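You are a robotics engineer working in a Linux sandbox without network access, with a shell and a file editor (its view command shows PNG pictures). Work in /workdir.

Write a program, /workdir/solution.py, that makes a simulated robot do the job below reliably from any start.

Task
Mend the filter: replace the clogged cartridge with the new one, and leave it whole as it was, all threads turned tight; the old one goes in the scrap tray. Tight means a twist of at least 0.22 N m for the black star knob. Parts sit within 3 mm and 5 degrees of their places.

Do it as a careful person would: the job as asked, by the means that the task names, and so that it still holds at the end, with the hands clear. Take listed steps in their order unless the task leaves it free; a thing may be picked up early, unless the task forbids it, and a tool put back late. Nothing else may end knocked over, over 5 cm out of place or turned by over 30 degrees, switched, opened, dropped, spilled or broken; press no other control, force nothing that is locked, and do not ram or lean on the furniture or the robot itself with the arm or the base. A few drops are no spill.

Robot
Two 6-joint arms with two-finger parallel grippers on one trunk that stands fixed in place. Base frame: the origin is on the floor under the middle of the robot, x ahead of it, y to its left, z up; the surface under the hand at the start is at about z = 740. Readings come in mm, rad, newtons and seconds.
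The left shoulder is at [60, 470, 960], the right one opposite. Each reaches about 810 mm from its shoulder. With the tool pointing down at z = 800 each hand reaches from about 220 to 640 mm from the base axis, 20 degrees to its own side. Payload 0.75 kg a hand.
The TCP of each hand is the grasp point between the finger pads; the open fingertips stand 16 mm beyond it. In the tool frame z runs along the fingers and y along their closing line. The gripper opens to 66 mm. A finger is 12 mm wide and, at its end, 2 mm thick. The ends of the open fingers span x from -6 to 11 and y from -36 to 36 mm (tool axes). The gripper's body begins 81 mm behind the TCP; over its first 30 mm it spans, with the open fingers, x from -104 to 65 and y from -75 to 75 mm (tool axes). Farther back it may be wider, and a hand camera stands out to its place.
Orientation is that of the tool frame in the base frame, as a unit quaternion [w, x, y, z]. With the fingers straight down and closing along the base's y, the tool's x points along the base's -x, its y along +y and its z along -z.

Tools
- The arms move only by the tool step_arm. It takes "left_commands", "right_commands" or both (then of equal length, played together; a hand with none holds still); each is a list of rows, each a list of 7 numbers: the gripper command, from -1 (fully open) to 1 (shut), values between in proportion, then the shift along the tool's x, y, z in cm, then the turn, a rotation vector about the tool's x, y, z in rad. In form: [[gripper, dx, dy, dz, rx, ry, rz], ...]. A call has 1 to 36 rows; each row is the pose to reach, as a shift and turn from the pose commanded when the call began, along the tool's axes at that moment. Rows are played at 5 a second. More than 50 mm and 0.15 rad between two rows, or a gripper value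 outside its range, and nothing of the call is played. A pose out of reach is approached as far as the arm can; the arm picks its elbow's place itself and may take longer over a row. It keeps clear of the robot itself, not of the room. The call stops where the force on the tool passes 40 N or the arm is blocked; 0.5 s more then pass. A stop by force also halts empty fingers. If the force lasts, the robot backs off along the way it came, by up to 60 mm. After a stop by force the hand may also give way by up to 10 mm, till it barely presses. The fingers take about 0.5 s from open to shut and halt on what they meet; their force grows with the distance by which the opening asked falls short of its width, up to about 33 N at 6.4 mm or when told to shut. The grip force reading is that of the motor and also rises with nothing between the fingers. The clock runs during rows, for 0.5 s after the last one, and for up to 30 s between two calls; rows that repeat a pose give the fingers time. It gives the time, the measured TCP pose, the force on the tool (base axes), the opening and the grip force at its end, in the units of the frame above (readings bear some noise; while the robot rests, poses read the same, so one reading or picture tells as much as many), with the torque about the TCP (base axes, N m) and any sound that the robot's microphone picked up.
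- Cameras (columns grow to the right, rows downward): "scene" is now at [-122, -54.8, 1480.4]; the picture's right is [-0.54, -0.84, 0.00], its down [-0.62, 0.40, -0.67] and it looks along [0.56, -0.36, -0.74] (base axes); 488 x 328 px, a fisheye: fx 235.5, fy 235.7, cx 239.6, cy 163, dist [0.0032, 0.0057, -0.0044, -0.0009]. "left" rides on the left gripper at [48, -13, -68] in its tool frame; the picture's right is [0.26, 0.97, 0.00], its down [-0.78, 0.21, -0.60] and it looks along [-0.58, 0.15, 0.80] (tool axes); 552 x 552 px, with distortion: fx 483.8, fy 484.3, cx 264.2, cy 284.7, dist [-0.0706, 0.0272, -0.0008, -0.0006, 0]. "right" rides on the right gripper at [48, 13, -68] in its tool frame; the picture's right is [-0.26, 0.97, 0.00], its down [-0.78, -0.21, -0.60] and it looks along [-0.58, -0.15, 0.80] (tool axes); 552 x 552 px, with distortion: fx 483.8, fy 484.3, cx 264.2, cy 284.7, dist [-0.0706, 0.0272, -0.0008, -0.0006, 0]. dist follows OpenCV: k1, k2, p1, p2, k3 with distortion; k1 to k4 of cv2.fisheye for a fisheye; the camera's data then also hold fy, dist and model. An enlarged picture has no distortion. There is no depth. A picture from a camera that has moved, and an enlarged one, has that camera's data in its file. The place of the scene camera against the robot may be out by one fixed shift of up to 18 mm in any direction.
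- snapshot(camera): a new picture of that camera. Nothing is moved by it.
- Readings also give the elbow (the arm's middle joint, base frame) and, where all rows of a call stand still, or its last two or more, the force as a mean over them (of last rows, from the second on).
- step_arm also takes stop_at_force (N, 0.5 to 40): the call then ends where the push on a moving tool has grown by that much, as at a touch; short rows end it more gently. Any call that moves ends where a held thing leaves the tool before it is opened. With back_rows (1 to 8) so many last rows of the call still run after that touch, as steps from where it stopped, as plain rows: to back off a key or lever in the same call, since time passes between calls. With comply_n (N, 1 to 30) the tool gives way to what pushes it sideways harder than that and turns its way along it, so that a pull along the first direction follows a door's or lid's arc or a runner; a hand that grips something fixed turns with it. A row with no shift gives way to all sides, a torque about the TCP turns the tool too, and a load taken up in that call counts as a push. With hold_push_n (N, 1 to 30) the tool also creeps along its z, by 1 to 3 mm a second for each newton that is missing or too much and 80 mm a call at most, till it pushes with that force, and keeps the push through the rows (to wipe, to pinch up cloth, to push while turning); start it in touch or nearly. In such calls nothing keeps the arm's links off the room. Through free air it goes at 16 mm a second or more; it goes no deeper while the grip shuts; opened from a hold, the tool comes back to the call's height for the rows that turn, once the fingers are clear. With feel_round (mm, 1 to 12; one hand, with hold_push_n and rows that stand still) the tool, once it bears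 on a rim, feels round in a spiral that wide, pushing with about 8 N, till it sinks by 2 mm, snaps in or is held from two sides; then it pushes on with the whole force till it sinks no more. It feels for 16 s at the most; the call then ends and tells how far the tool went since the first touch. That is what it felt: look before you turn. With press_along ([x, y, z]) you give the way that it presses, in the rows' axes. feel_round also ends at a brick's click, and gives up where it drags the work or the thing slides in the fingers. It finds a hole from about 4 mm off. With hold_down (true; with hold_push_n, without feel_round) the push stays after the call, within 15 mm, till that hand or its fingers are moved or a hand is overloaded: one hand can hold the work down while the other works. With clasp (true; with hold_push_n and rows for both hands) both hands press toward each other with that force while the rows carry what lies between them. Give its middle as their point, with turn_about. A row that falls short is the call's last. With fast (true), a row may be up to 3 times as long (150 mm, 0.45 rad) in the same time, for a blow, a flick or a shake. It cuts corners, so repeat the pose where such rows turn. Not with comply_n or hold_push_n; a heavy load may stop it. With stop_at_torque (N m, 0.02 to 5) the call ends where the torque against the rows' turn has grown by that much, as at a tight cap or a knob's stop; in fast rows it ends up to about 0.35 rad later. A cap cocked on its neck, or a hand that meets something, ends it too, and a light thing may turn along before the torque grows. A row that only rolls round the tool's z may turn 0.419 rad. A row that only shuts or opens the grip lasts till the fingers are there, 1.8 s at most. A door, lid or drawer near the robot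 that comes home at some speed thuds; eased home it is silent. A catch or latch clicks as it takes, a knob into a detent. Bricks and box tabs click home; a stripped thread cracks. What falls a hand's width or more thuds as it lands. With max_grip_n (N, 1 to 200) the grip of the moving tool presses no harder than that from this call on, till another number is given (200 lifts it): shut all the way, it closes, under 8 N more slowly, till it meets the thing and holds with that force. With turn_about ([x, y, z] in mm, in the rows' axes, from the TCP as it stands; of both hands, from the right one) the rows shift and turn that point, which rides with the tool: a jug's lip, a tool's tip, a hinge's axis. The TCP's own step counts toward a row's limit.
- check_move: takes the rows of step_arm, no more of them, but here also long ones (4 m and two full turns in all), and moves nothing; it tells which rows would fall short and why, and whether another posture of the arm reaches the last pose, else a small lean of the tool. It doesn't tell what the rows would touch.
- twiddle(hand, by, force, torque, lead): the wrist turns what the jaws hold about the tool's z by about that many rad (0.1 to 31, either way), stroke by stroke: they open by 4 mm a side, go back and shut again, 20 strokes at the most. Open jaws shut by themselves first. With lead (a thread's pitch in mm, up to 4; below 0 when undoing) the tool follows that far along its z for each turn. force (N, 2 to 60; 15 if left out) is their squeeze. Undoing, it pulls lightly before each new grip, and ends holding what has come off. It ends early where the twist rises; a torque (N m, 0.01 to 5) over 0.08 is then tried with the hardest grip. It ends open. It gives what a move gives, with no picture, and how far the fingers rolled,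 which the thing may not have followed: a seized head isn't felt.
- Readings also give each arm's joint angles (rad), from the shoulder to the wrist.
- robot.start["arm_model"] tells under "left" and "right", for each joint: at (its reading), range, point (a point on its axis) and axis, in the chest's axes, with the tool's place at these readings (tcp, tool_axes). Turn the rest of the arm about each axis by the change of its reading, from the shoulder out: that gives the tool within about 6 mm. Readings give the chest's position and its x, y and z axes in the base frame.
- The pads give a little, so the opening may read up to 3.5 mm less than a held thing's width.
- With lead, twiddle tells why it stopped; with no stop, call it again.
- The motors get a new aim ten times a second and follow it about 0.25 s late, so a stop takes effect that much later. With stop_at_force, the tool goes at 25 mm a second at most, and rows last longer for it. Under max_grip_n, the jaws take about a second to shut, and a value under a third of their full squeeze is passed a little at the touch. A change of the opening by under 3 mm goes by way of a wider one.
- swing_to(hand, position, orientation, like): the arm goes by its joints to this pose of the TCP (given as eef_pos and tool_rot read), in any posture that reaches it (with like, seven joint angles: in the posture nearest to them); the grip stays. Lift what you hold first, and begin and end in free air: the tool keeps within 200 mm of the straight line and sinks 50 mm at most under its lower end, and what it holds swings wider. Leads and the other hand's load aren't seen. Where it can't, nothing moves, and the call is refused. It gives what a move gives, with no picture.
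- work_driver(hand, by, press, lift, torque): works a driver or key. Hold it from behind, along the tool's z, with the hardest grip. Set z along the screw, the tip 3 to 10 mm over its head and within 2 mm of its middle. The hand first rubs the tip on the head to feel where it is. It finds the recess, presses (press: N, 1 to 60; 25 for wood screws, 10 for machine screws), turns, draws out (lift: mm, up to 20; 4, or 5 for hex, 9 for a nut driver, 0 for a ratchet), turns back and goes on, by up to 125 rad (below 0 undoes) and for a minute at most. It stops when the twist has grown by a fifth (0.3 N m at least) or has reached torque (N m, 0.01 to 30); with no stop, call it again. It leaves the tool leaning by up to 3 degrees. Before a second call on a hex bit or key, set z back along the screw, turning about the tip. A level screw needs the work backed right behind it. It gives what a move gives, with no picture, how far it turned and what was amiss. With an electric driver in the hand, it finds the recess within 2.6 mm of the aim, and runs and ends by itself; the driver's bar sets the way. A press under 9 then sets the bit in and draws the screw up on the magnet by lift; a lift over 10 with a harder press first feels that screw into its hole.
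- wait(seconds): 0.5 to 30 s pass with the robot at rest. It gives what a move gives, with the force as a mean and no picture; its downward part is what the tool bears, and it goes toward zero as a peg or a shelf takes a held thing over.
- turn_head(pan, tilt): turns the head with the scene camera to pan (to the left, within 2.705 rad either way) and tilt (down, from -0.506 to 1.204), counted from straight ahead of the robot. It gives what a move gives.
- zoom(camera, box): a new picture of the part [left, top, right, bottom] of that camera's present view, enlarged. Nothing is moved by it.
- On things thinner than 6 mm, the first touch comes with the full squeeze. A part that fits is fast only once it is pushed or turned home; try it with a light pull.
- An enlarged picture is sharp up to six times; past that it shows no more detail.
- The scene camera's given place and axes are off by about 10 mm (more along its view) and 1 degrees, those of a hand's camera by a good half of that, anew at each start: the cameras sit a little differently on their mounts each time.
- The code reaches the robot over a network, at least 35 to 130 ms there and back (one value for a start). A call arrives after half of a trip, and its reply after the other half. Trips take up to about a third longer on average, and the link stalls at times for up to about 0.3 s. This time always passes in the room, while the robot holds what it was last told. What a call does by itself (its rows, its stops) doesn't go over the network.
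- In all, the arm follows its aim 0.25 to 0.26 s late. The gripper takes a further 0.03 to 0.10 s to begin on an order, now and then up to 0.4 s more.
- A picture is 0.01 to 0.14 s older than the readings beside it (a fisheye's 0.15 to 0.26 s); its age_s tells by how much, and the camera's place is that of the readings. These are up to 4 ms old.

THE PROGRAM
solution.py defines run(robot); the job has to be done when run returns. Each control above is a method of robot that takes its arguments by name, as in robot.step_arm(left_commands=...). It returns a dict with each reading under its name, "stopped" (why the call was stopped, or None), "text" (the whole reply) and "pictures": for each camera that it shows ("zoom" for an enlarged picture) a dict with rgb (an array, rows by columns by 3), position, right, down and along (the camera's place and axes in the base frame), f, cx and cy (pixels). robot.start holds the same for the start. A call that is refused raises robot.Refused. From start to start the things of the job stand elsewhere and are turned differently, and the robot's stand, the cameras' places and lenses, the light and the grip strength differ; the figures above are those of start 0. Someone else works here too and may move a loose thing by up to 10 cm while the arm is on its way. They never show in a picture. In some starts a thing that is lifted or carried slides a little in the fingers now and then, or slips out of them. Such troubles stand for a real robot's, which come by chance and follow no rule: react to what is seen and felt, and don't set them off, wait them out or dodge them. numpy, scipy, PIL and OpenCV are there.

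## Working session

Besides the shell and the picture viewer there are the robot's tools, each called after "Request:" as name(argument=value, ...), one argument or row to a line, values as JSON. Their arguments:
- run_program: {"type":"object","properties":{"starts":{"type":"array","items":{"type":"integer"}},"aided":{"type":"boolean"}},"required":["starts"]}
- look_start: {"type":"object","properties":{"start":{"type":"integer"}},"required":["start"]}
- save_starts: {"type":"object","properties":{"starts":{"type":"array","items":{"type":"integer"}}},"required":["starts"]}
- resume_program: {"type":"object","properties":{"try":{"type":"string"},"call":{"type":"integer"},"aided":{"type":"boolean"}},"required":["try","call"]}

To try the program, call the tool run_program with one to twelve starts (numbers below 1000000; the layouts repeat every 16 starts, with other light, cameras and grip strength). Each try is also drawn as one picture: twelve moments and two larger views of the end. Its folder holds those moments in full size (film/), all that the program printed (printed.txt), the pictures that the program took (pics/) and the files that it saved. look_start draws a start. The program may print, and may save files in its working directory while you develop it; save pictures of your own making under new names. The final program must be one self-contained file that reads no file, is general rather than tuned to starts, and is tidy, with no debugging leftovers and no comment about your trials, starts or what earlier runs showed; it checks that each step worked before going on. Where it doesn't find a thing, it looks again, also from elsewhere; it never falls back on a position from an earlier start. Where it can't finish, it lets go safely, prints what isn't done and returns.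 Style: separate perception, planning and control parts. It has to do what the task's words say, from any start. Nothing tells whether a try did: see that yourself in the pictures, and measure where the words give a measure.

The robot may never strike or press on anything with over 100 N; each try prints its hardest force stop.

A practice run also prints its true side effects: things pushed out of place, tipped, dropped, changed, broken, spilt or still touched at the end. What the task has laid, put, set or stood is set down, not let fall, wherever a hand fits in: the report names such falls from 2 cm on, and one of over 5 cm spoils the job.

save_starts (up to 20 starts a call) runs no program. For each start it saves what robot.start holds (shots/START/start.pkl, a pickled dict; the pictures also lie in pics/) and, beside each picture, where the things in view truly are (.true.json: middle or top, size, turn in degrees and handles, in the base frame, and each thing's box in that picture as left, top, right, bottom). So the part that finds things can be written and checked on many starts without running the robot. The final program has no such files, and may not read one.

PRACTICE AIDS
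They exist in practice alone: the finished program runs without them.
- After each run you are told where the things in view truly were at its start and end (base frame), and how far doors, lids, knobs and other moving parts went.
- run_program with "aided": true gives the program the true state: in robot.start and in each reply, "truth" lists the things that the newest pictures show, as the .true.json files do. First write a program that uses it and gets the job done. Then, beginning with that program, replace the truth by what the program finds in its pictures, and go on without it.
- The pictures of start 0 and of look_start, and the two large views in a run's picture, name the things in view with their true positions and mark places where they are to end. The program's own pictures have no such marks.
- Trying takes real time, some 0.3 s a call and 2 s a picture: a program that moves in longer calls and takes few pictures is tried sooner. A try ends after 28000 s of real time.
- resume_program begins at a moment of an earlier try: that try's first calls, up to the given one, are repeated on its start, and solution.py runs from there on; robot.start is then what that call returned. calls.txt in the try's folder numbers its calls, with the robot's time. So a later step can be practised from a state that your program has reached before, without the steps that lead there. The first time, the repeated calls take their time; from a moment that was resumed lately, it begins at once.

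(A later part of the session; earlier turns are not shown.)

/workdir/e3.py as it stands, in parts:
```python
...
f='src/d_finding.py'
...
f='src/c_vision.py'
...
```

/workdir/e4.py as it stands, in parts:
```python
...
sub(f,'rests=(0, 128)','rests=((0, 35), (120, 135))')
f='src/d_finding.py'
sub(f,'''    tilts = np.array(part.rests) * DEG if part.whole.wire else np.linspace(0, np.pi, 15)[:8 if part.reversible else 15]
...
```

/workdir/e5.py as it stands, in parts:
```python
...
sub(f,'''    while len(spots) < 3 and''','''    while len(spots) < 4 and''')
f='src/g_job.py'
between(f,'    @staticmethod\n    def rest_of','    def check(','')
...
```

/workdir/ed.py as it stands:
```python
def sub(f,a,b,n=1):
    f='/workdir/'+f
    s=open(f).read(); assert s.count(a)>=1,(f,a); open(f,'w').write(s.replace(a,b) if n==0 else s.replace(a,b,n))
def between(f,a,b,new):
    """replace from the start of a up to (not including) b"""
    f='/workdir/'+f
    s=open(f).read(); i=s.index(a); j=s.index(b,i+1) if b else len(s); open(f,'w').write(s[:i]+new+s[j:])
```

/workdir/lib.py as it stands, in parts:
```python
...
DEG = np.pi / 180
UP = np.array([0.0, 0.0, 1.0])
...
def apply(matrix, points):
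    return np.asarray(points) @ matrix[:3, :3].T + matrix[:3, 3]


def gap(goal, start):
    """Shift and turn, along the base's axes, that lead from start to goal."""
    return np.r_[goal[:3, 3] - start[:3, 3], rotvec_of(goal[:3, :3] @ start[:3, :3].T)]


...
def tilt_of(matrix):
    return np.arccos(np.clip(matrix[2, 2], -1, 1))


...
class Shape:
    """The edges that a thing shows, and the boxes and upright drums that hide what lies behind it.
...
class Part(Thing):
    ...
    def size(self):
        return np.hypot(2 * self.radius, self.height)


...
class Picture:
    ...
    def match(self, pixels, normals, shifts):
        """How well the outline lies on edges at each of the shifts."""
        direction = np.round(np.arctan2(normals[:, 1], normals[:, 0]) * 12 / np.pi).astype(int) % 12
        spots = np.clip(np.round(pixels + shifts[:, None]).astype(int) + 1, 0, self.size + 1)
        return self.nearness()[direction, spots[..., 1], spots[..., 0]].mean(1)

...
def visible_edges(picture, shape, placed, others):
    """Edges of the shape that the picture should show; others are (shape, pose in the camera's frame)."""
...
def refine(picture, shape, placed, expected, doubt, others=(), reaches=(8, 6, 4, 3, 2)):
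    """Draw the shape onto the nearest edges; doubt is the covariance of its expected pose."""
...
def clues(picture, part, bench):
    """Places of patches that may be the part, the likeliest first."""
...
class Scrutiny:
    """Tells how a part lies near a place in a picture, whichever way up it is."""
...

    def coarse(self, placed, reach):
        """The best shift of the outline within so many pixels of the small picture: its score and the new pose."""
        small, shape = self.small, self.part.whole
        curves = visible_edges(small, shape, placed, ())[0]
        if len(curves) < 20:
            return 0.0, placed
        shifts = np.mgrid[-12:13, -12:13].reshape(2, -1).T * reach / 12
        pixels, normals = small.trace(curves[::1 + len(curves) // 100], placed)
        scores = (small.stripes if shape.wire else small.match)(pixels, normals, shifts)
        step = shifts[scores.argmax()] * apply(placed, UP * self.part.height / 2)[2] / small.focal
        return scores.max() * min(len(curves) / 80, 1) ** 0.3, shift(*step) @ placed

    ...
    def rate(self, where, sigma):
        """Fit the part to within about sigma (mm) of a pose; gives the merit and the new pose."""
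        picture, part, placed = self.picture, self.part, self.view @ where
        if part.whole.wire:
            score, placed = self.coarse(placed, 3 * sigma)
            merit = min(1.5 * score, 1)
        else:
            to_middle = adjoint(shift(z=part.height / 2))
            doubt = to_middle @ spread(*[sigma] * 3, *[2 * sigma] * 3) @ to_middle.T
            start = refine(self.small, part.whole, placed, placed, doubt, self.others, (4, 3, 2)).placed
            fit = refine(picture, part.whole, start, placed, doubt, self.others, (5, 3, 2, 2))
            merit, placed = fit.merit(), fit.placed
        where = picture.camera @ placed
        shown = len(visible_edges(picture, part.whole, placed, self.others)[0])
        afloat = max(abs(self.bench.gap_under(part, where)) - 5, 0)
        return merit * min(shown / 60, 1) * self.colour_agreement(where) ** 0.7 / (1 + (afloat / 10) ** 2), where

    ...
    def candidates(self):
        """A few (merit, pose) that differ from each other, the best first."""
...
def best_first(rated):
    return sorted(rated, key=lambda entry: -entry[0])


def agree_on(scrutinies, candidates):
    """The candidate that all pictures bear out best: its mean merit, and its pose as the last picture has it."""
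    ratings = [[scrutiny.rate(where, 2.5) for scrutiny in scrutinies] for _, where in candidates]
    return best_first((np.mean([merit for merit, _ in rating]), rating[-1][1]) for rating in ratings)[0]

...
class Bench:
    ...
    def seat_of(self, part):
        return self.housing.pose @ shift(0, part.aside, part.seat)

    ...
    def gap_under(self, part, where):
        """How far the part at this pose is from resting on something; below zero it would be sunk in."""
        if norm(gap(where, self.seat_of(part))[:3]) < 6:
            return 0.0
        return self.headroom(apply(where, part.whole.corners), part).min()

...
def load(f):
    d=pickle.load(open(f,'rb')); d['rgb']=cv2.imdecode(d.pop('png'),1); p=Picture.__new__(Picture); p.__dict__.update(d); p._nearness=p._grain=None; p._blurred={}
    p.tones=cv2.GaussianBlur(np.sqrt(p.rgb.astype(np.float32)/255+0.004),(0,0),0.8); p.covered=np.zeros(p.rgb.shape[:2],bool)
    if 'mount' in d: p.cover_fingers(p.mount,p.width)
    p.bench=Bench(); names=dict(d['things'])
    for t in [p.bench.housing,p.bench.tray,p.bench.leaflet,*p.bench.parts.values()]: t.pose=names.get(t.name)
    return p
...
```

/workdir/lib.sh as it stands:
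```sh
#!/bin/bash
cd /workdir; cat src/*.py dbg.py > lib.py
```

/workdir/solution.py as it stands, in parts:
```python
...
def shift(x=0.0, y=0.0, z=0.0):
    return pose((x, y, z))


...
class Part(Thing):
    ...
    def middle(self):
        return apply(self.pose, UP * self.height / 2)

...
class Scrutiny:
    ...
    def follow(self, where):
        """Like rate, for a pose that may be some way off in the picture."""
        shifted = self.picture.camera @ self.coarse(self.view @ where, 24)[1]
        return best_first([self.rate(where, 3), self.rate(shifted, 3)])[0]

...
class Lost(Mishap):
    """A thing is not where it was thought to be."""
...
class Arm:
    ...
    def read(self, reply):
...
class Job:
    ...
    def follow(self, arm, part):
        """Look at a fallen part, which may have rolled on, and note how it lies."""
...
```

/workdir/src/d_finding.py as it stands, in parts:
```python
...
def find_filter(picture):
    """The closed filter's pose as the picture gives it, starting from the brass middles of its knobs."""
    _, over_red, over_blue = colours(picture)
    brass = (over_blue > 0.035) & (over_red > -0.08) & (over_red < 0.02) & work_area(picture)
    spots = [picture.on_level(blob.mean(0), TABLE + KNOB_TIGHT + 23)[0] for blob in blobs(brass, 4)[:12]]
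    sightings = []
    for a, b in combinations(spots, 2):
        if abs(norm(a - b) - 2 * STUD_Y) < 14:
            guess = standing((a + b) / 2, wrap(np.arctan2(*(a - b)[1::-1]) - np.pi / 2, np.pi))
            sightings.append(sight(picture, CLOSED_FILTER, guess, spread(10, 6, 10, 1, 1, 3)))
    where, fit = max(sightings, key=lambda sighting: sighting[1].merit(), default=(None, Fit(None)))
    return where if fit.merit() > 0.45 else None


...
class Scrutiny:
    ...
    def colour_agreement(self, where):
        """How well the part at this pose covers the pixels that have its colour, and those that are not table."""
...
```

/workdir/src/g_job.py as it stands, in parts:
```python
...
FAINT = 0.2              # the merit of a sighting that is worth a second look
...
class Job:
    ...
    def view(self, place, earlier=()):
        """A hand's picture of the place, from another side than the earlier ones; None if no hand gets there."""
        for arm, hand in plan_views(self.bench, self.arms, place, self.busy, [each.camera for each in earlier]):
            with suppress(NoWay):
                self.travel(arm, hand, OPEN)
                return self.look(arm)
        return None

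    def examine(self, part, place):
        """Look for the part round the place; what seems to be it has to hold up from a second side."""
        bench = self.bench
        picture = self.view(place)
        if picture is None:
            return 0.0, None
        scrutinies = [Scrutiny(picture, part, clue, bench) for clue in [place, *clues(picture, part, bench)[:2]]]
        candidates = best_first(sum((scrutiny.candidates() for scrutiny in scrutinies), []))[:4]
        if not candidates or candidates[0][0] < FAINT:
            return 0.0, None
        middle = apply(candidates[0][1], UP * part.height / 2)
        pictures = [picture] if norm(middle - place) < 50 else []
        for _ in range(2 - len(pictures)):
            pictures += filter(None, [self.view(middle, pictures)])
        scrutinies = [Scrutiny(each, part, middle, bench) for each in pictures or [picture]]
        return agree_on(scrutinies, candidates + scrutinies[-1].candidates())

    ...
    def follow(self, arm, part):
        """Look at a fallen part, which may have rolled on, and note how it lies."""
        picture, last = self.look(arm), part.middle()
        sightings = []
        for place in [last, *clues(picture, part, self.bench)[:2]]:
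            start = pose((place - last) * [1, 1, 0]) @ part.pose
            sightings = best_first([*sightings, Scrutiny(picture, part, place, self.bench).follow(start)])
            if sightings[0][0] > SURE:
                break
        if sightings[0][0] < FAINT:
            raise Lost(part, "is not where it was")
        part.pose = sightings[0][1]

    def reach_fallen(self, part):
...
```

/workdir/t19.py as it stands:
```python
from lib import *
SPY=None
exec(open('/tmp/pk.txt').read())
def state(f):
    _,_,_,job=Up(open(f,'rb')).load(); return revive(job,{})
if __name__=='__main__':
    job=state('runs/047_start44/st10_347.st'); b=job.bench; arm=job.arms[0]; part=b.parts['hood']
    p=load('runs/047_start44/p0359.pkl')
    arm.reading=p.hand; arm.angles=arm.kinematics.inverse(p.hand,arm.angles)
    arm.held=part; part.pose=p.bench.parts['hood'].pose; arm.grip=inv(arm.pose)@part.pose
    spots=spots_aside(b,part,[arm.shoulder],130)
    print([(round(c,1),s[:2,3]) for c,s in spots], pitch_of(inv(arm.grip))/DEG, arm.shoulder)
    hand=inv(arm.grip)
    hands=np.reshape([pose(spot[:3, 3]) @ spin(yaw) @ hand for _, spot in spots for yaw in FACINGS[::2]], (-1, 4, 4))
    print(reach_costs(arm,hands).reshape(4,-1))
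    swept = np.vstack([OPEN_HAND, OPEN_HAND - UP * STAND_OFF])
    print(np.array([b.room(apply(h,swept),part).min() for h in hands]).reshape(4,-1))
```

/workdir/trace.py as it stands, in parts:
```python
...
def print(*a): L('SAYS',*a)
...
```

```bash
cd /workdir; for f in runs/0[34]*/log.txt; do grep -B1 "  found hood" $f | grep -v SAYS | grep "found hood" | sed "s|^|$(echo $f | cut -d/ -f2) |" | sed 's/[0-9.]*\/[0-9]*\/[0-9]* //g' | cut -c1-120; done | grep -v "^048_start4[24]" | head -70
```

```text
042_start1  266  699   found hood  [ 464.9 -298.7  740.8] err [ 0.1 -0.9  0.8] tilt 0
042_start11  139  466   found hood  [ 438.7 -240.6  740.2] err [-4.5 -2.5  0.2] tilt 0
042_start2  316  818   found hood  [315.5  24.1 809.5] err [-0.9  0.2 -0.5] tilt 0
042_start4  344  912   found hood  [ 482.7 -421.1  739.8] err [ 3.  -1.  -0.2] tilt 0
042_start5  132  445   found hood  [284.7 232.5 740. ] err [-0.7  0.1 -0. ] tilt 0
042_start6  143  455   found hood  [411.2 -34.6 809.6] err [ 0.3  0.1 -0.4] tilt 0
042_start6  163  507   found hood  [ 312.  -337.5  740.6] err [-2.9  0.1  0.6] tilt 0
047_start32  147  569   found hood [ 332.6 -193.7  781.7] err [1.1 0.4 0.2] tilt 36
047_start32  167  624   found hood [ 431.6 -434.2  739.6] err [ 1.2 -0.6 -0.4] tilt 0
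047_start34  323  851   found hood  [ 422.6 -378.2  740.5] err [-0.4 -1.8  0.5] tilt 0
047_start34  340  898   found hood  [548.   49.9 777.7] err [1.3 0.1 0.8] tilt 95
047_start34  362  966   found hood  [ 381.  -321.6  740.5] err [-1.  -1.2  0.5] tilt 0
047_start34  385 1033   found hood [ 502.1 -377.4  739.9] err [-0.9 -1.  -0.1] tilt 0
047_start34  407 1089   found hood  [ 401.7 -380.2  740.1] err [-0.3 -0.8  0.1] tilt 0
047_start35  166  629   found hood  [279.9  99.4 739.1] err [ 0.2  1.4 -0.9] tilt 0
047_start35  197  710   found hood  [320.6 399.6 739.9] err [ 3.8  1.7 -0.1] tilt 0
047_start35  367 1036   found hood  [327.1 397.1 739.7] err [ 4.4  1.1 -0.3] tilt 0
047_start42  151  505   found hood [ 480.5 -439.9  739.6] err [-1.3 -0.5 -0.4] tilt 0
047_start44  176  573   found hood  [303.6 378.1 740.4] err [1.3 0.8 0.4] tilt 0
047_start47  183  575   found hood  [ 421.7 -380.4  739.5] err [ 3.6  0.3 -0.5] tilt 0
047_start47  362  923   found hood [ 520.  -439.2  738.8] err [ 3.9  1.6 -1.2] tilt 0
048_start32  341  972   found hood [ 568.2 -104.1  769.1] err [-1.1  0.4 -5.5] tilt 95
048_start32  363 1035   found hood  [ 346.6 -406.   740.2] err [ 1.1 -1.3  0.2] tilt 0
048_start33  308  768   found hood  [ 521.5 -279.2  739.9] err [-2.6 -2.2 -0.1] tilt 0
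048_start33  333  834   found hood [ 481.  -378.8  740. ] err [-3.1 -1.8 -0. ] tilt 0
048_start33  358  900   found hood [ 402.1 -361.6  739.9] err [-3.  -1.5 -0.1] tilt 0
048_start33  386  975   found hood [ 541.4 -379.2  739.9] err [-3.8 -2.2 -0.1] tilt 0
048_start33  412 1045   found hood [462.4 218.5 801.2] err [1.9 0.  0.2] tilt 127
048_start34  303  779   found hood [531.3 -19.6 776.6] err [ 0.4 -0.5 -0.3] tilt 95
048_start34  324  844   found hood [542.5 438.4 738.7] err [ 1.2 -0.4 -1.3] tilt 0
048_start35  325  971   found hood  [415.7  66.9 807.1] err [179.1   8.2  79.1] tilt 89
048_start35  417 1342   found hood [193.7  64.8 771.6] err [-0.1  1.8 -0.1] tilt 89
048_start35  438 1404   found hood  [ 451.8 -301.2  740.3] err [-5.8 -2.   0.3] tilt 0
048_start36  390 1238   found hood [466.1 -76.8 806.1] err [-176.   -64.1   73.8] tilt 129
048_start36  435 1408   found hood [597.5 -38.4 824. ] err [-41.7  -2.7  13. ] tilt 129
048_start45  314  870   found hood  [467.2  63.9 832.7] err [ 0.2  0.2 -0.2] tilt 38
048_start45  336  936   found hood  [357.  413.6 739.2] err [ 0.8  0.6 -0.8] tilt 0
048_start46  364 1038   found hood [409.4  -7.6 803.4] err [-0.   0.6 -0.4] tilt 130
```

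```bash
cd /workdir; export OMP_NUM_THREADS=1 OPENBLAS_NUM_THREADS=1
cp lib.py lib0.py
python - <<'E'
from ed import *
sub('src/d_finding.py','''    def coarse(self, placed, reach):''','''    def distinct_edges(self, picture, placed, others=()):
        """The part's visible edges; those that the picture shows on top of each other count once."""
        curves, pixels, _ = visible_edges(picture, self.part.whole, placed, others)
        if self.part.whole.wire:
            return curves
        cells = pixels // (self.part.size() / 40 * picture.focal[0] / max(placed[2, 3], 1))
        return curves[np.sort(np.unique(cells @ [1, 1000], return_index=True)[1])]

    def coarse(self, placed, reach):''')
sub('src/d_finding.py','''        curves = visible_edges(small, shape, placed, ())[0]
''','''        curves = self.distinct_edges(small, placed)
''')
sub('src/d_finding.py','''            fit = refine(picture, part.whole, start, placed, doubt, self.others, (5, 3, 2, 2))
            merit, placed''','''            start = refine(picture, part.whole, start, placed, doubt, self.others, (5, 3, 2)).placed
            fit = refine(picture, Shape([self.distinct_edges(picture, start, self.others)]), start, placed, doubt,
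                         (), (2,))
            merit, placed''')
E
./lib.sh
cat > t25.py <<'E'
import sys,re,glob,importlib,os
from multiprocessing import Pool
M=importlib.import_module(sys.argv[1]); globals().update({k:v for k,v in M.__dict__.items() if k[0]!='_'})
KEY={'hood':('hood','filter hood')}
def events(d,lo,hi):
    prev=0
    for l in open(d+'/log.txt'):
        m=re.match(r'\s*(\d+)\s+\d+\s+examine \[(.*?)\] (\S+)',l)
        if m:
            n=int(m.group(1))
            if lo<=n<=hi: yield d,prev,n,np.array(m.group(2).split(),float),float(m.group(3))
            prev=n
        elif 'SAYS' in l: prev=int(l.split()[0])
def one(e):
    d,a,n,place,old=e
    ps=[load(f) for f in sorted(glob.glob(d+'/p*.pkl')) if a<int(f[-8:-4])<=n]; ps=[p for p in ps if 'mount' in p.__dict__][-3:]
    p=ps[0]; b=p.bench; h=b.parts['hood']; b.housing.pose
    t=[t for q in ps for t in q.truth if t['name']=='filter hood' and 'centre' in t]
    if place[0]<210: place=np.array([place[0]+44,place[1],774])
    c=best_first(sum((Scrutiny(p,h,k,b).candidates() for k in [place,*clues(p,h,b)[:2]]),[]))[:4]
    mid=apply(c[0][1],UP*43); S=[Scrutiny(q,h,mid,b) for q in ps[-2:]]
    m,w=agree_on(S,c+S[-1].candidates())
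    err=norm(apply(w,UP*43)-p.off-t[0]['centre']) if t else -1
    return '%s %d old %.2f first %.2f new %.2f err %.0f tilt %.0f/%s'%(d[5:],n,old,c[0][0],m,err,tilt_of(w)/DEG,t and t[0]['tilt'])
E=[e for d,lo,hi in (('042_start2',316,316),('042_start6',143,143),('042_start5',132,132),('047_start32',147,147),('047_start34',340,340),('047_start35',166,166),('048_start32',341,341),('048_start33',412,412),('048_start34',303,303),('048_start35',299,325),('048_start36',292,312),('048_start42',278,284),('048_start42',360,366),('048_start44',277,277),('048_start45',305,314),('048_start46',287,307)) for e in events('runs/'+d,lo,hi)]
with Pool(2) as P:
    for r in P.imap(one,E): print(r,flush=True)
E
time timeout 570 python t25.py lib
```

```text
042_start2 316 old 0.90 first 0.46 new 0.89 err 1 tilt 0/0
042_start6 143 old 0.87 first 0.87 new 0.87 err 1 tilt 0/0
042_start5 132 old 0.75 first 0.82 new 0.82 err 1 tilt 0/0
047_start32 147 old 0.44 first 0.40 new 0.40 err 3 tilt 36/36
047_start34 340 old 0.63 first 0.62 new 0.65 err 1 tilt 95/95
047_start35 166 old 0.77 first 0.86 new 0.79 err 2 tilt 0/0
048_start32 341 old 0.60 first 0.73 new 0.61 err 6 tilt 92/95
048_start33 412 old 0.65 first 0.53 new 0.64 err 2 tilt 127/127
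048_start34 303 old 0.58 first 0.52 new 0.56 err 1 tilt 95/95
048_start35 299 old 0.27 first 0.47 new 0.35 err 7 tilt 89/89
048_start35 303 old 0.26 first 0.31 new 0.23 err 208 tilt 6/89
048_start35 309 old 0.26 first 0.33 new 0.26 err 223 tilt 90/89
048_start35 315 old 0.28 first 0.19 new 0.15 err 197 tilt 9/89
048_start35 319 old 0.14 first 0.13 new 0.13 err 202 tilt 128/89
048_start35 325 old 0.45 first 0.12 new 0.44 err 198 tilt 6/89
048_start36 297 old 0.32 first 0.43 new 0.26 err 454 tilt 115/129
048_start36 303 old 0.17 first 0.38 new 0.24 err 195 tilt 3/129
048_start36 307 old 0.35 first 0.40 new 0.35 err 201 tilt 7/129
048_start42 278 old 0.25 first 0.56 new 0.34 err 6 tilt 91/95
048_start42 284 old 0.28 first 0.36 new 0.35 err 166 tilt 7/95
048_start42 360 old 0.24 first 0.57 new 0.33 err 4 tilt 88/95
048_start42 366 old 0.38 first 0.37 new 0.30 err 162 tilt 7/95
048_start44 277 old 0.53 first 0.42 new 0.53 err 1 tilt 95/95
048_start45 308 old 0.37 first 0.38 new 0.39 err 42 tilt 1/47
048_start45 314 old 0.79 first 0.20 new 0.20 err 35 tilt 5/37
048_start46 287 old 0.33 first 0.52 new 0.44 err 135 tilt 2/130
048_start46 294 old 0.33 first 0.61 new 0.33 err 1 tilt 130/130
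048_start46 300 old 0.26 first 0.27 new 0.29 err 128 tilt 1/130
048_start46 307 old 0.36 first 0.56 new 0.36 err 2 tilt 129/130
real	2m57.761s
user	5m46.909s
sys	0m0.557s
```

```bash
cd /workdir; export OMP_NUM_THREADS=1 OPENBLAS_NUM_THREADS=1
grep -n "class Scrutiny" -A110 src/d_finding.py | sed -n 1,100p; sed -n '/DROP/,/found hood/p' runs/048_start45/log.txt | cut -c1-140; ls runs/048_start45/p03[01]*
```

```text
155:class Scrutiny:
156-    """Tells how a part lies near a place in a picture, whichever way up it is."""
157-
158-    def __init__(self, picture, part, place, bench):
159-        self.picture, self.part, self.place, self.bench = picture, part, place, bench
160-        self.view = inv(picture.camera)
161-        scale = picture.focal[0] / norm(place - picture.camera[:3, 3])
162-        self.small = picture.shrunk(min(80 / (scale * part.size()), 1))
163-        self.others = [(thing.shape, self.view @ thing.pose) for thing in bench.things(part, bench.robot_plate)]
164-        self.tinted, self.table = tint_mask(picture, part, scale), table_mask(picture)[0]
165-        self.known = picture.silhouettes(bench.things(part), 3)
166-
167-    def distinct_edges(self, picture, placed, others=()):
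168-        """The part's visible edges; those that the picture shows on top of each other count once."""
169-        curves, pixels, _ = visible_edges(picture, self.part.whole, placed, others)
170-        if self.part.whole.wire:
171-            return curves
172-        cells = pixels // (self.part.size() / 40 * picture.focal[0] / max(placed[2, 3], 1))
173-        return curves[np.sort(np.unique(cells @ [1, 1000], return_index=True)[1])]
174-
175-    def coarse(self, placed, reach):
176-        """The best shift of the outline within so many pixels of the small picture: its score and the new pose."""
177-        small, shape = self.small, self.part.whole
178-        curves = self.distinct_edges(small, placed)
179-        if len(curves) < 20:
180-            return 0.0, placed
181-        shifts = np.mgrid[-12:13, -12:13].reshape(2, -1).T * reach / 12
182-        pixels, normals = small.trace(curves[::1 + len(curves) // 100], placed)
183-        scores = (small.stripes if shape.wire else small.match)(pixels, normals, shifts)
184-        step = shifts[scores.argmax()] * apply(placed, UP * self.part.height / 2)[2] / small.focal
185-        return scores.max() * min(len(curves) / 80, 1) ** 0.3, shift(*step) @ placed
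186-
187-    def colour_agreement(self, where):
188-        """How well the part at this pose covers the pixels that have its colour, and those that are not table."""
189-        picture, part = self.picture, self.part
190-        level = apply(inv(where), picture.camera[:3, 3])[2]
191-        solids = [(hull, 1) for hull in part.whole.hulls] + [(hull, 2) for hull in Shape(drums=part.tinted).hulls]
192-        painted = np.zeros(self.table.shape, np.uint8)
193-        for hull, value in sorted(solids, key=lambda solid: -round(abs(solid[0][:, 2].mean() - level), 2)):
194-            picture.paint(painted, apply(where, hull), value)
195-        painted[picture.covered] = 0
196-        body = painted > 0
197-        around = picture.silhouettes([Thing(part.name, part.whole, where)], 6) & ~picture.covered
198-        # The grey caps of a cartridge may look as pale as its paper.
199-        pairs = [(painted == 2, self.tinted & ((painted != 1) | (part.tint != "pale")))] if part.tint else []
200-        if not part.whole.wire:
201-            around &= ~self.known
202-            pairs.append((body, ~self.table))
203-        slack = 0.05 * body.sum() + 1
204-        agreement = np.prod([((due & seen).sum() + slack) / ((due | seen & around).sum() + slack)
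205-                             for due, seen in pairs])
206-        if part.tint in ("pale", "") and norm(gap(where, self.bench.seat_of(part))[:3]) > 6:
207-            # Pale and grey pixels prove little in front of other things.
208-            agreement *= min(0.3 + 2 * (body & ~self.known).sum() / (body.sum() + 1), 1)
209-        return agreement
210-
211-    def rate(self, where, sigma):
212-        """Fit the part to within about sigma (mm) of a pose; gives the merit and the new pose."""
213-        picture, part, placed = self.picture, self.part, self.view @ where
214-        if part.whole.wire:
215-            score, placed = self.coarse(placed, 3 * sigma)
216-            merit = min(1.5 * score, 1)
217-        else:
218-            to_middle = adjoint(shift(z=part.height / 2))
219-            doubt = to_middle @ spread(*[sigma] * 3, *[2 * sigma] * 3) @ to_middle.T
220-            start = refine(self.small, part.whole, placed, placed, doubt, self.others, (4, 3, 2)).placed
221-            start = refine(picture, part.whole, start, placed, doubt, self.others, (5, 3, 2)).placed
222-            fit = refine(picture, Shape([self.distinct_edges(picture, start, self.others)]), start, placed, doubt,
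223-                         (), (2,))
224-            merit, placed = fit.merit(), fit.placed
225-        where = picture.camera @ placed
226-        shown = len(visible_edges(picture, part.whole, placed, self.others)[0])
227-        afloat = max(abs(self.bench.gap_under(part, where)) - 5, 0)
228-        return merit * min(shown / 60, 1) * self.colour_agreement(where) ** 0.7 / (1 + (afloat / 10) ** 2), where
229-
230-    def follow(self, where):
231-        """Like rate, for a pose that may be some way off in the picture."""
232-        shifted = self.picture.camera @ self.coarse(self.view @ where, 24)[1]
233-        return best_first([self.rate(where, 3), self.rate(shifted, 3)])[0]
234-
235-    def candidates(self):
236-        """A few (merit, pose) that differ from each other, the best first."""
237-        part, eye = self.part, self.picture.camera[:3, 3]
238-        body, ray, ground = part.whole.corners, self.place - eye, self.bench.ground(self.place, part)
239-        coarse = []
240-        for attitude in attitudes(part):
241-            middle = eye + ray * (ground - apply(attitude, body)[:, 2].min() - eye[2]) / ray[2]
242-            coarse.append(self.coarse(self.view @ pose(middle) @ attitude, 36))
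243-        starts = [self.picture.camera @ placed for _, placed in best_first(coarse)[:30]]
244-        if norm((self.bench.seat_of(part)[:3, 3] - self.place)[:2]) < part.size():
245-            starts += [self.bench.seat_of(part) @ spin(angle * DEG) for angle in part.spins]
246-        kept = []
247-        for merit, where in best_first(self.rate(start, 4) for start in starts):
248-            if all(where[:3, 2] @ other[:3, 2] < 0.95 or norm(gap(where, other)[:3]) > 8 for _, other in kept):
249-                kept.append((merit, where))
250-        return kept[:4]
251-
252-
253-def best_first(rated):
254-    return sorted(rated, key=lambda entry: -entry[0])
 300  822 SAYS DROP hood foot rel [ 20.4  -0.1 131.3]
 300  822 SAYS Trying again: the hood slipped out of the fingers.
 304  832    loc 0.61/199/1 [ 0.1  0.1  0.   0.   0.  -0. ]
 306  844    loc 0.64/247/3 0.74/247/1 [ 1.4  1.6 -1.  -0.3  0.3 -0.1]
 308  849    loc 0.69/189/3 [-1.  -0.8  0.   0.1  0.   0. ]
 308  849   examine [461.2  65.  853. ] 0.37 [459.1  69.3 849.1] tilt 1
 310  858    loc 0.73/95/1 [-0.5  0.1  0.   0.   0.   0. ]
 312  865    loc 0.65/153/1 [ 0.  -0.  -0.1  0.   0.   0. ]
 314  870    loc 0.80/255/3 [-0.3  0.9  0.5 -0.  -0.1  0. ]
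 314  870   examine [540.  75. 750.] 0.79 [493.4  63.2 866.8] tilt 38
 314  870   found hood  [467.2  63.9 832.7] err [ 0.2  0.2 -0.2] tilt 38
runs/048_start45/p0302.pkl
runs/048_start45/p0304.pkl
runs/048_start45/p0306.pkl
runs/048_start45/p0308.pkl
runs/048_start45/p0310.pkl
runs/048_start45/p0312.pkl
runs/048_start45/p0314.pkl
runs/048_start45/p0316.pkl
runs/048_start45/p0318.pkl
```

```bash
cd /workdir; export OMP_NUM_THREADS=1 OPENBLAS_NUM_THREADS=1
python - <<'E'
from ed import *
between('src/d_finding.py','    def distinct_edges','    def coarse','''    def distinct_edges(self, picture, placed, others=()):
        """The part's visible edges. Those of a flat part pile up when it is seen edge-on, and then count once."""
        curves, pixels, _ = visible_edges(picture, self.part.whole, placed, others)
        if self.part.is_round:
            return curves
        cells = pixels // (4.5 * picture.focal[0] / max(placed[2, 3], 1))
        return curves[np.sort(np.unique(cells @ [1, 1000], return_index=True)[1])]

''')
between('src/d_finding.py','            start = refine(picture, part.whole, start','            merit, placed = fit','''            fit = refine(picture, part.whole, start, placed, doubt, self.others, (5, 3, 2, 2))
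            if not part.is_round:
                edges = Shape([self.distinct_edges(picture, fit.placed, self.others)])
                fit = refine(picture, edges, fit.placed, placed, doubt, (), (2,))
''')
sub('src/d_finding.py','''        shown = len(visible_edges(picture, part.whole, placed, self.others)[0])
        afloat = max(abs(self.bench.gap_under(part, where)) - 5, 0)
        return merit * min(shown / 60, 1) * self.colour_agreement(where) ** 0.7 / (1 + (afloat / 10) ** 2), where
''','''        if not part.is_round and norm(gap(where, self.bench.seat_of(part))[:3]) < 15:
            # The open housing has edges much like those of the hood in its place.
            merit **= 2
        afloat = max(abs(self.bench.gap_under(part, where)) - 5, 0)
        return merit * self.shown(where) * self.colour_agreement(where) ** 0.7 / (1 + (afloat / 10) ** 2), where
''')
sub('src/d_finding.py','''    def rate(self, where, sigma):''','''    def shown(self, where):
        """From 0 to 1, how far the picture shows enough of the part at this pose to judge it."""
        return min(len(visible_edges(self.picture, self.part.whole, self.view @ where, self.others)[0]) / 60, 1)

    def rate(self, where, sigma):''')
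sub('src/g_job.py','''        sightings = []
        for place in [last,''','''        if Scrutiny(picture, part, last, self.bench).shown(part.pose) < 0.5:
            return
        sightings = []
        for place in [last,''')
sub('src/g_job.py','''        """Look at a fallen part, which may have rolled on, and note how it lies."""''','''        """Look at a fallen part, which may have rolled on, and note how it lies if enough of it is in view."""''')
sub('src/g_job.py','''        return agree_on(scrutinies, candidates + scrutinies[-1].candidates())''','''        return agree_on(scrutinies, sum((scrutiny.candidates() for scrutiny in scrutinies), candidates))''')
sub('t25.py',"m,w=agree_on(S,c+S[-1].candidates())","m,w=agree_on(S,sum((s.candidates() for s in S),c))")
E
./lib.sh; time timeout 570 python t25.py lib
```

```text
042_start2 316 old 0.90 first 0.37 new 0.82 err 1 tilt 0/0
042_start6 143 old 0.87 first 0.79 new 0.81 err 0 tilt 0/0
042_start5 132 old 0.75 first 0.82 new 0.81 err 1 tilt 0/0
047_start32 147 old 0.44 first 0.39 new 0.41 err 4 tilt 36/36
047_start34 340 old 0.63 first 0.62 new 0.65 err 1 tilt 95/95
047_start35 166 old 0.77 first 0.86 new 0.78 err 2 tilt 0/0
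048_start32 341 old 0.60 first 0.74 new 0.60 err 6 tilt 92/95
048_start33 412 old 0.65 first 0.54 new 0.65 err 2 tilt 127/127
048_start34 303 old 0.58 first 0.53 new 0.57 err 1 tilt 95/95
048_start35 299 old 0.27 first 0.46 new 0.33 err 7 tilt 89/89
048_start35 303 old 0.26 first 0.31 new 0.15 err 200 tilt 89/89
048_start35 309 old 0.26 first 0.13 new 0.28 err 223 tilt 90/89
048_start35 315 old 0.28 first 0.19 new 0.31 err 198 tilt 4/89
048_start35 319 old 0.14 first 0.18 new 0.13 err 205 tilt 130/89
048_start35 325 old 0.45 first 0.14 new 0.17 err 183 tilt 104/89
048_start36 297 old 0.32 first 0.43 new 0.31 err 430 tilt 102/129
048_start36 303 old 0.17 first 0.38 new 0.14 err 3 tilt 128/129
048_start36 307 old 0.35 first 0.22 new 0.15 err 276 tilt 16/129
048_start42 278 old 0.25 first 0.58 new 0.34 err 6 tilt 91/95
048_start42 284 old 0.28 first 0.36 new 0.16 err 109 tilt 57/95
048_start42 360 old 0.24 first 0.58 new 0.38 err 5 tilt 90/95
048_start42 366 old 0.38 first 0.35 new 0.13 err 165 tilt 6/95
048_start44 277 old 0.53 first 0.40 new 0.53 err 1 tilt 95/95
048_start45 308 old 0.37 first 0.33 new 0.47 err 2 tilt 47/47
048_start45 314 old 0.79 first 0.07 new 0.13 err 108 tilt 141/37
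048_start46 287 old 0.33 first 0.36 new 0.30 err 162 tilt 85/130
048_start46 294 old 0.33 first 0.59 new 0.34 err 1 tilt 130/130
048_start46 300 old 0.26 first 0.24 new 0.13 err 173 tilt 130/130
048_start46 307 old 0.36 first 0.58 new 0.41 err 0 tilt 132/130
real	4m17.281s
user	8m17.127s
sys	0m0.786s
```

```bash
cd /workdir; export OMP_NUM_THREADS=1 OPENBLAS_NUM_THREADS=1
cat > t26.py <<'E'
from t19 import *
p=load('runs/048_start44/p0279.pkl'); b=p.bench; h=b.parts['hood']; sc=Scrutiny(p,h,h.middle(),b)
print(sc.shown(h.pose))
for d in ((300,0,0),(0,400,0),(0,0,500),(0,0,200),(-300,0,0)): print(sc.rate(shift(*d)@h.pose,3)[0], sc.follow(shift(*d)@h.pose)[0])
# shown share in earlier follow pictures of all parts
import glob,re
for d in sorted(glob.glob('runs/04[278]_*')):
    name=None; out=[]
    for l in open(d+'/log.txt'):
        m=re.match(r'\s*\d+\s+\d+\s+found (\D+?) +[\d\[]',l)
        if m: name=m.group(1).strip()
        m=re.match(r'\s*(\d+)\s+\d+\s+follow',l)
        if m:
            p=load(d+'/p%04d.pkl'%int(m.group(1))); b=p.bench; part=[q for q in b.parts.values() if q.name==name][0]
            out.append('%s %.1f'%(name[-5:],Scrutiny(p,part,part.middle(),b).shown(part.pose)))
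    if out: print(d,out)
E
python t26.py 2>&1 | cut -c1-260
cat src/*.py > solution.py; awk 'length>120{print FILENAME": "FNR}' solution.py; python -m pyflakes solution.py 2>&1 | head; python - <<'E'
import re,ast
s=open('/workdir/solution.py').read(); t=ast.parse(s)
for n in ast.walk(t):
    if isinstance(n,(ast.FunctionDef,ast.ClassDef)) and len(re.findall(r'\b'+n.name+r'\b',s))<2 and not n.name.startswith('__'): print('unused',n.name)
for n in t.body:
    if isinstance(n,ast.Assign):
        for x in ast.walk(n.targets[0]):
            if isinstance(x,ast.Name) and len(re.findall(r'\b'+x.id+r'\b',s))<2: print('unused',x.id)
E
sed -n 1,40p solution.py
```

```text
0.31666666666666665
0.0 0.0
0.0 0.0
0.0 0.0
0.0 0.0
0.0017511759842152388 0.0017511759842152388
runs/042_start6 ['plate 1.0', 'plate 1.0', 'plate 1.0', ' knob 1.0', ' knob 1.0', ' knob 1.0']
runs/047_start32 ['hood 1.0', 'hood 1.0', 'hood 1.0']
runs/047_start34 ['hood 1.0', 'hood 1.0', 'hood 1.0']
runs/047_start35 [' knob 1.0', ' knob 1.0', ' knob 1.0']
runs/048_start32 ['pring 1.0', 'pring 1.0', 'pring 1.0', 'pring 1.0', 'pring 1.0', 'pring 1.0', 'hood 1.0', 'hood 1.0', 'hood 1.0', 'pring 1.0', 'pring 1.0', 'pring 1.0', 'plate 0.9', 'plate 0.7', 'plate 0.8']
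runs/048_start33 ['pring 1.0', 'pring 1.0', 'pring 1.0']
runs/048_start34 ['hood 1.0', 'hood 1.0', 'hood 1.0']
runs/048_start35 ['hood 0.4', 'hood 0.4', 'hood 0.4']
runs/048_start36 ['hood 1.0', 'hood 1.0']
runs/048_start42 ['hood 1.0', 'hood 1.0']
runs/048_start45 ['hood 0.6', 'hood 0.6', 'hood 0.6']
python3.13: No module named pyflakes
unused run
"""Replace the cartridge of the rinse filter and close the filter again.

Lengths are in mm, angles in rad, and poses are 4 x 4 matrices in the base frame.
"""
from contextlib import suppress
from copy import copy
from dataclasses import dataclass, replace
from functools import cached_property
from itertools import combinations

import cv2
import numpy as np
from numpy.linalg import inv, norm
from scipy.linalg import cho_factor, cho_solve
from scipy.spatial.transform import Rotation

# =====================================================================================
# Geometry
# =====================================================================================

DEG = np.pi / 180
UP = np.array([0.0, 0.0, 1.0])
TABLE = 740.0


def pose(position=(0, 0, 0), rotation=None):
    matrix = np.eye(4)
    matrix[:3, 3] = position
    if rotation is not None:
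        matrix[:3, :3] = rotation
    return matrix


def turn(rotvec):
    return Rotation.from_rotvec(rotvec).as_matrix()


def rotvec_of(rotation):
    return Rotation.from_matrix(rotation).as_rotvec()
```

```bash
cd /workdir; export OMP_NUM_THREADS=1 OPENBLAS_NUM_THREADS=1
python - <<'E'
from ed import *
sub('src/g_job.py','''        if Scrutiny(picture, part, last, self.bench).shown(part.pose) < 0.5:
            return
''','')
sub('src/g_job.py','''        if sightings[0][0] < FAINT:
            raise Lost(part, "is not where it was")
        part.pose = sightings[0][1]
''','''        if sightings[0][0] >= FAINT:
            part.pose = sightings[0][1]
        elif Scrutiny(picture, part, last, self.bench).shown(part.pose) > 0.5:
            raise Lost(part, "is not where it was")
''')
E
cat src/*.py > solution.py; python -m py_compile solution.py && cp solution.py keep/v3.py; awk 'length>120{print FILENAME": "FNR}' solution.py; diff keep/v2.py solution.py | grep -c '^[<>]'; grep -n "def follow(self, arm" -A16 solution.py
```

```text
353
2023:    def follow(self, arm, part):
2024-        """Look at a fallen part, which may have rolled on, and note how it lies if enough of it is in view."""
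2025-        picture, last = self.look(arm), part.middle()
2026-        sightings = []
2027-        for place in [last, *clues(picture, part, self.bench)[:2]]:
2028-            start = pose((place - last) * [1, 1, 0]) @ part.pose
2029-            sightings = best_first([*sightings, Scrutiny(picture, part, place, self.bench).follow(start)])
2030-            if sightings[0][0] > SURE:
2031-                break
2032-        if sightings[0][0] >= FAINT:
2033-            part.pose = sightings[0][1]
2034-        elif Scrutiny(picture, part, last, self.bench).shown(part.pose) > 0.5:
2035-            raise Lost(part, "is not where it was")
2036-
2037-    def reach_fallen(self, part):
2038-        """Plan a regrasp and bring the hand behind the part; again if the part has moved meanwhile."""
2039-        for _ in range(4):
```

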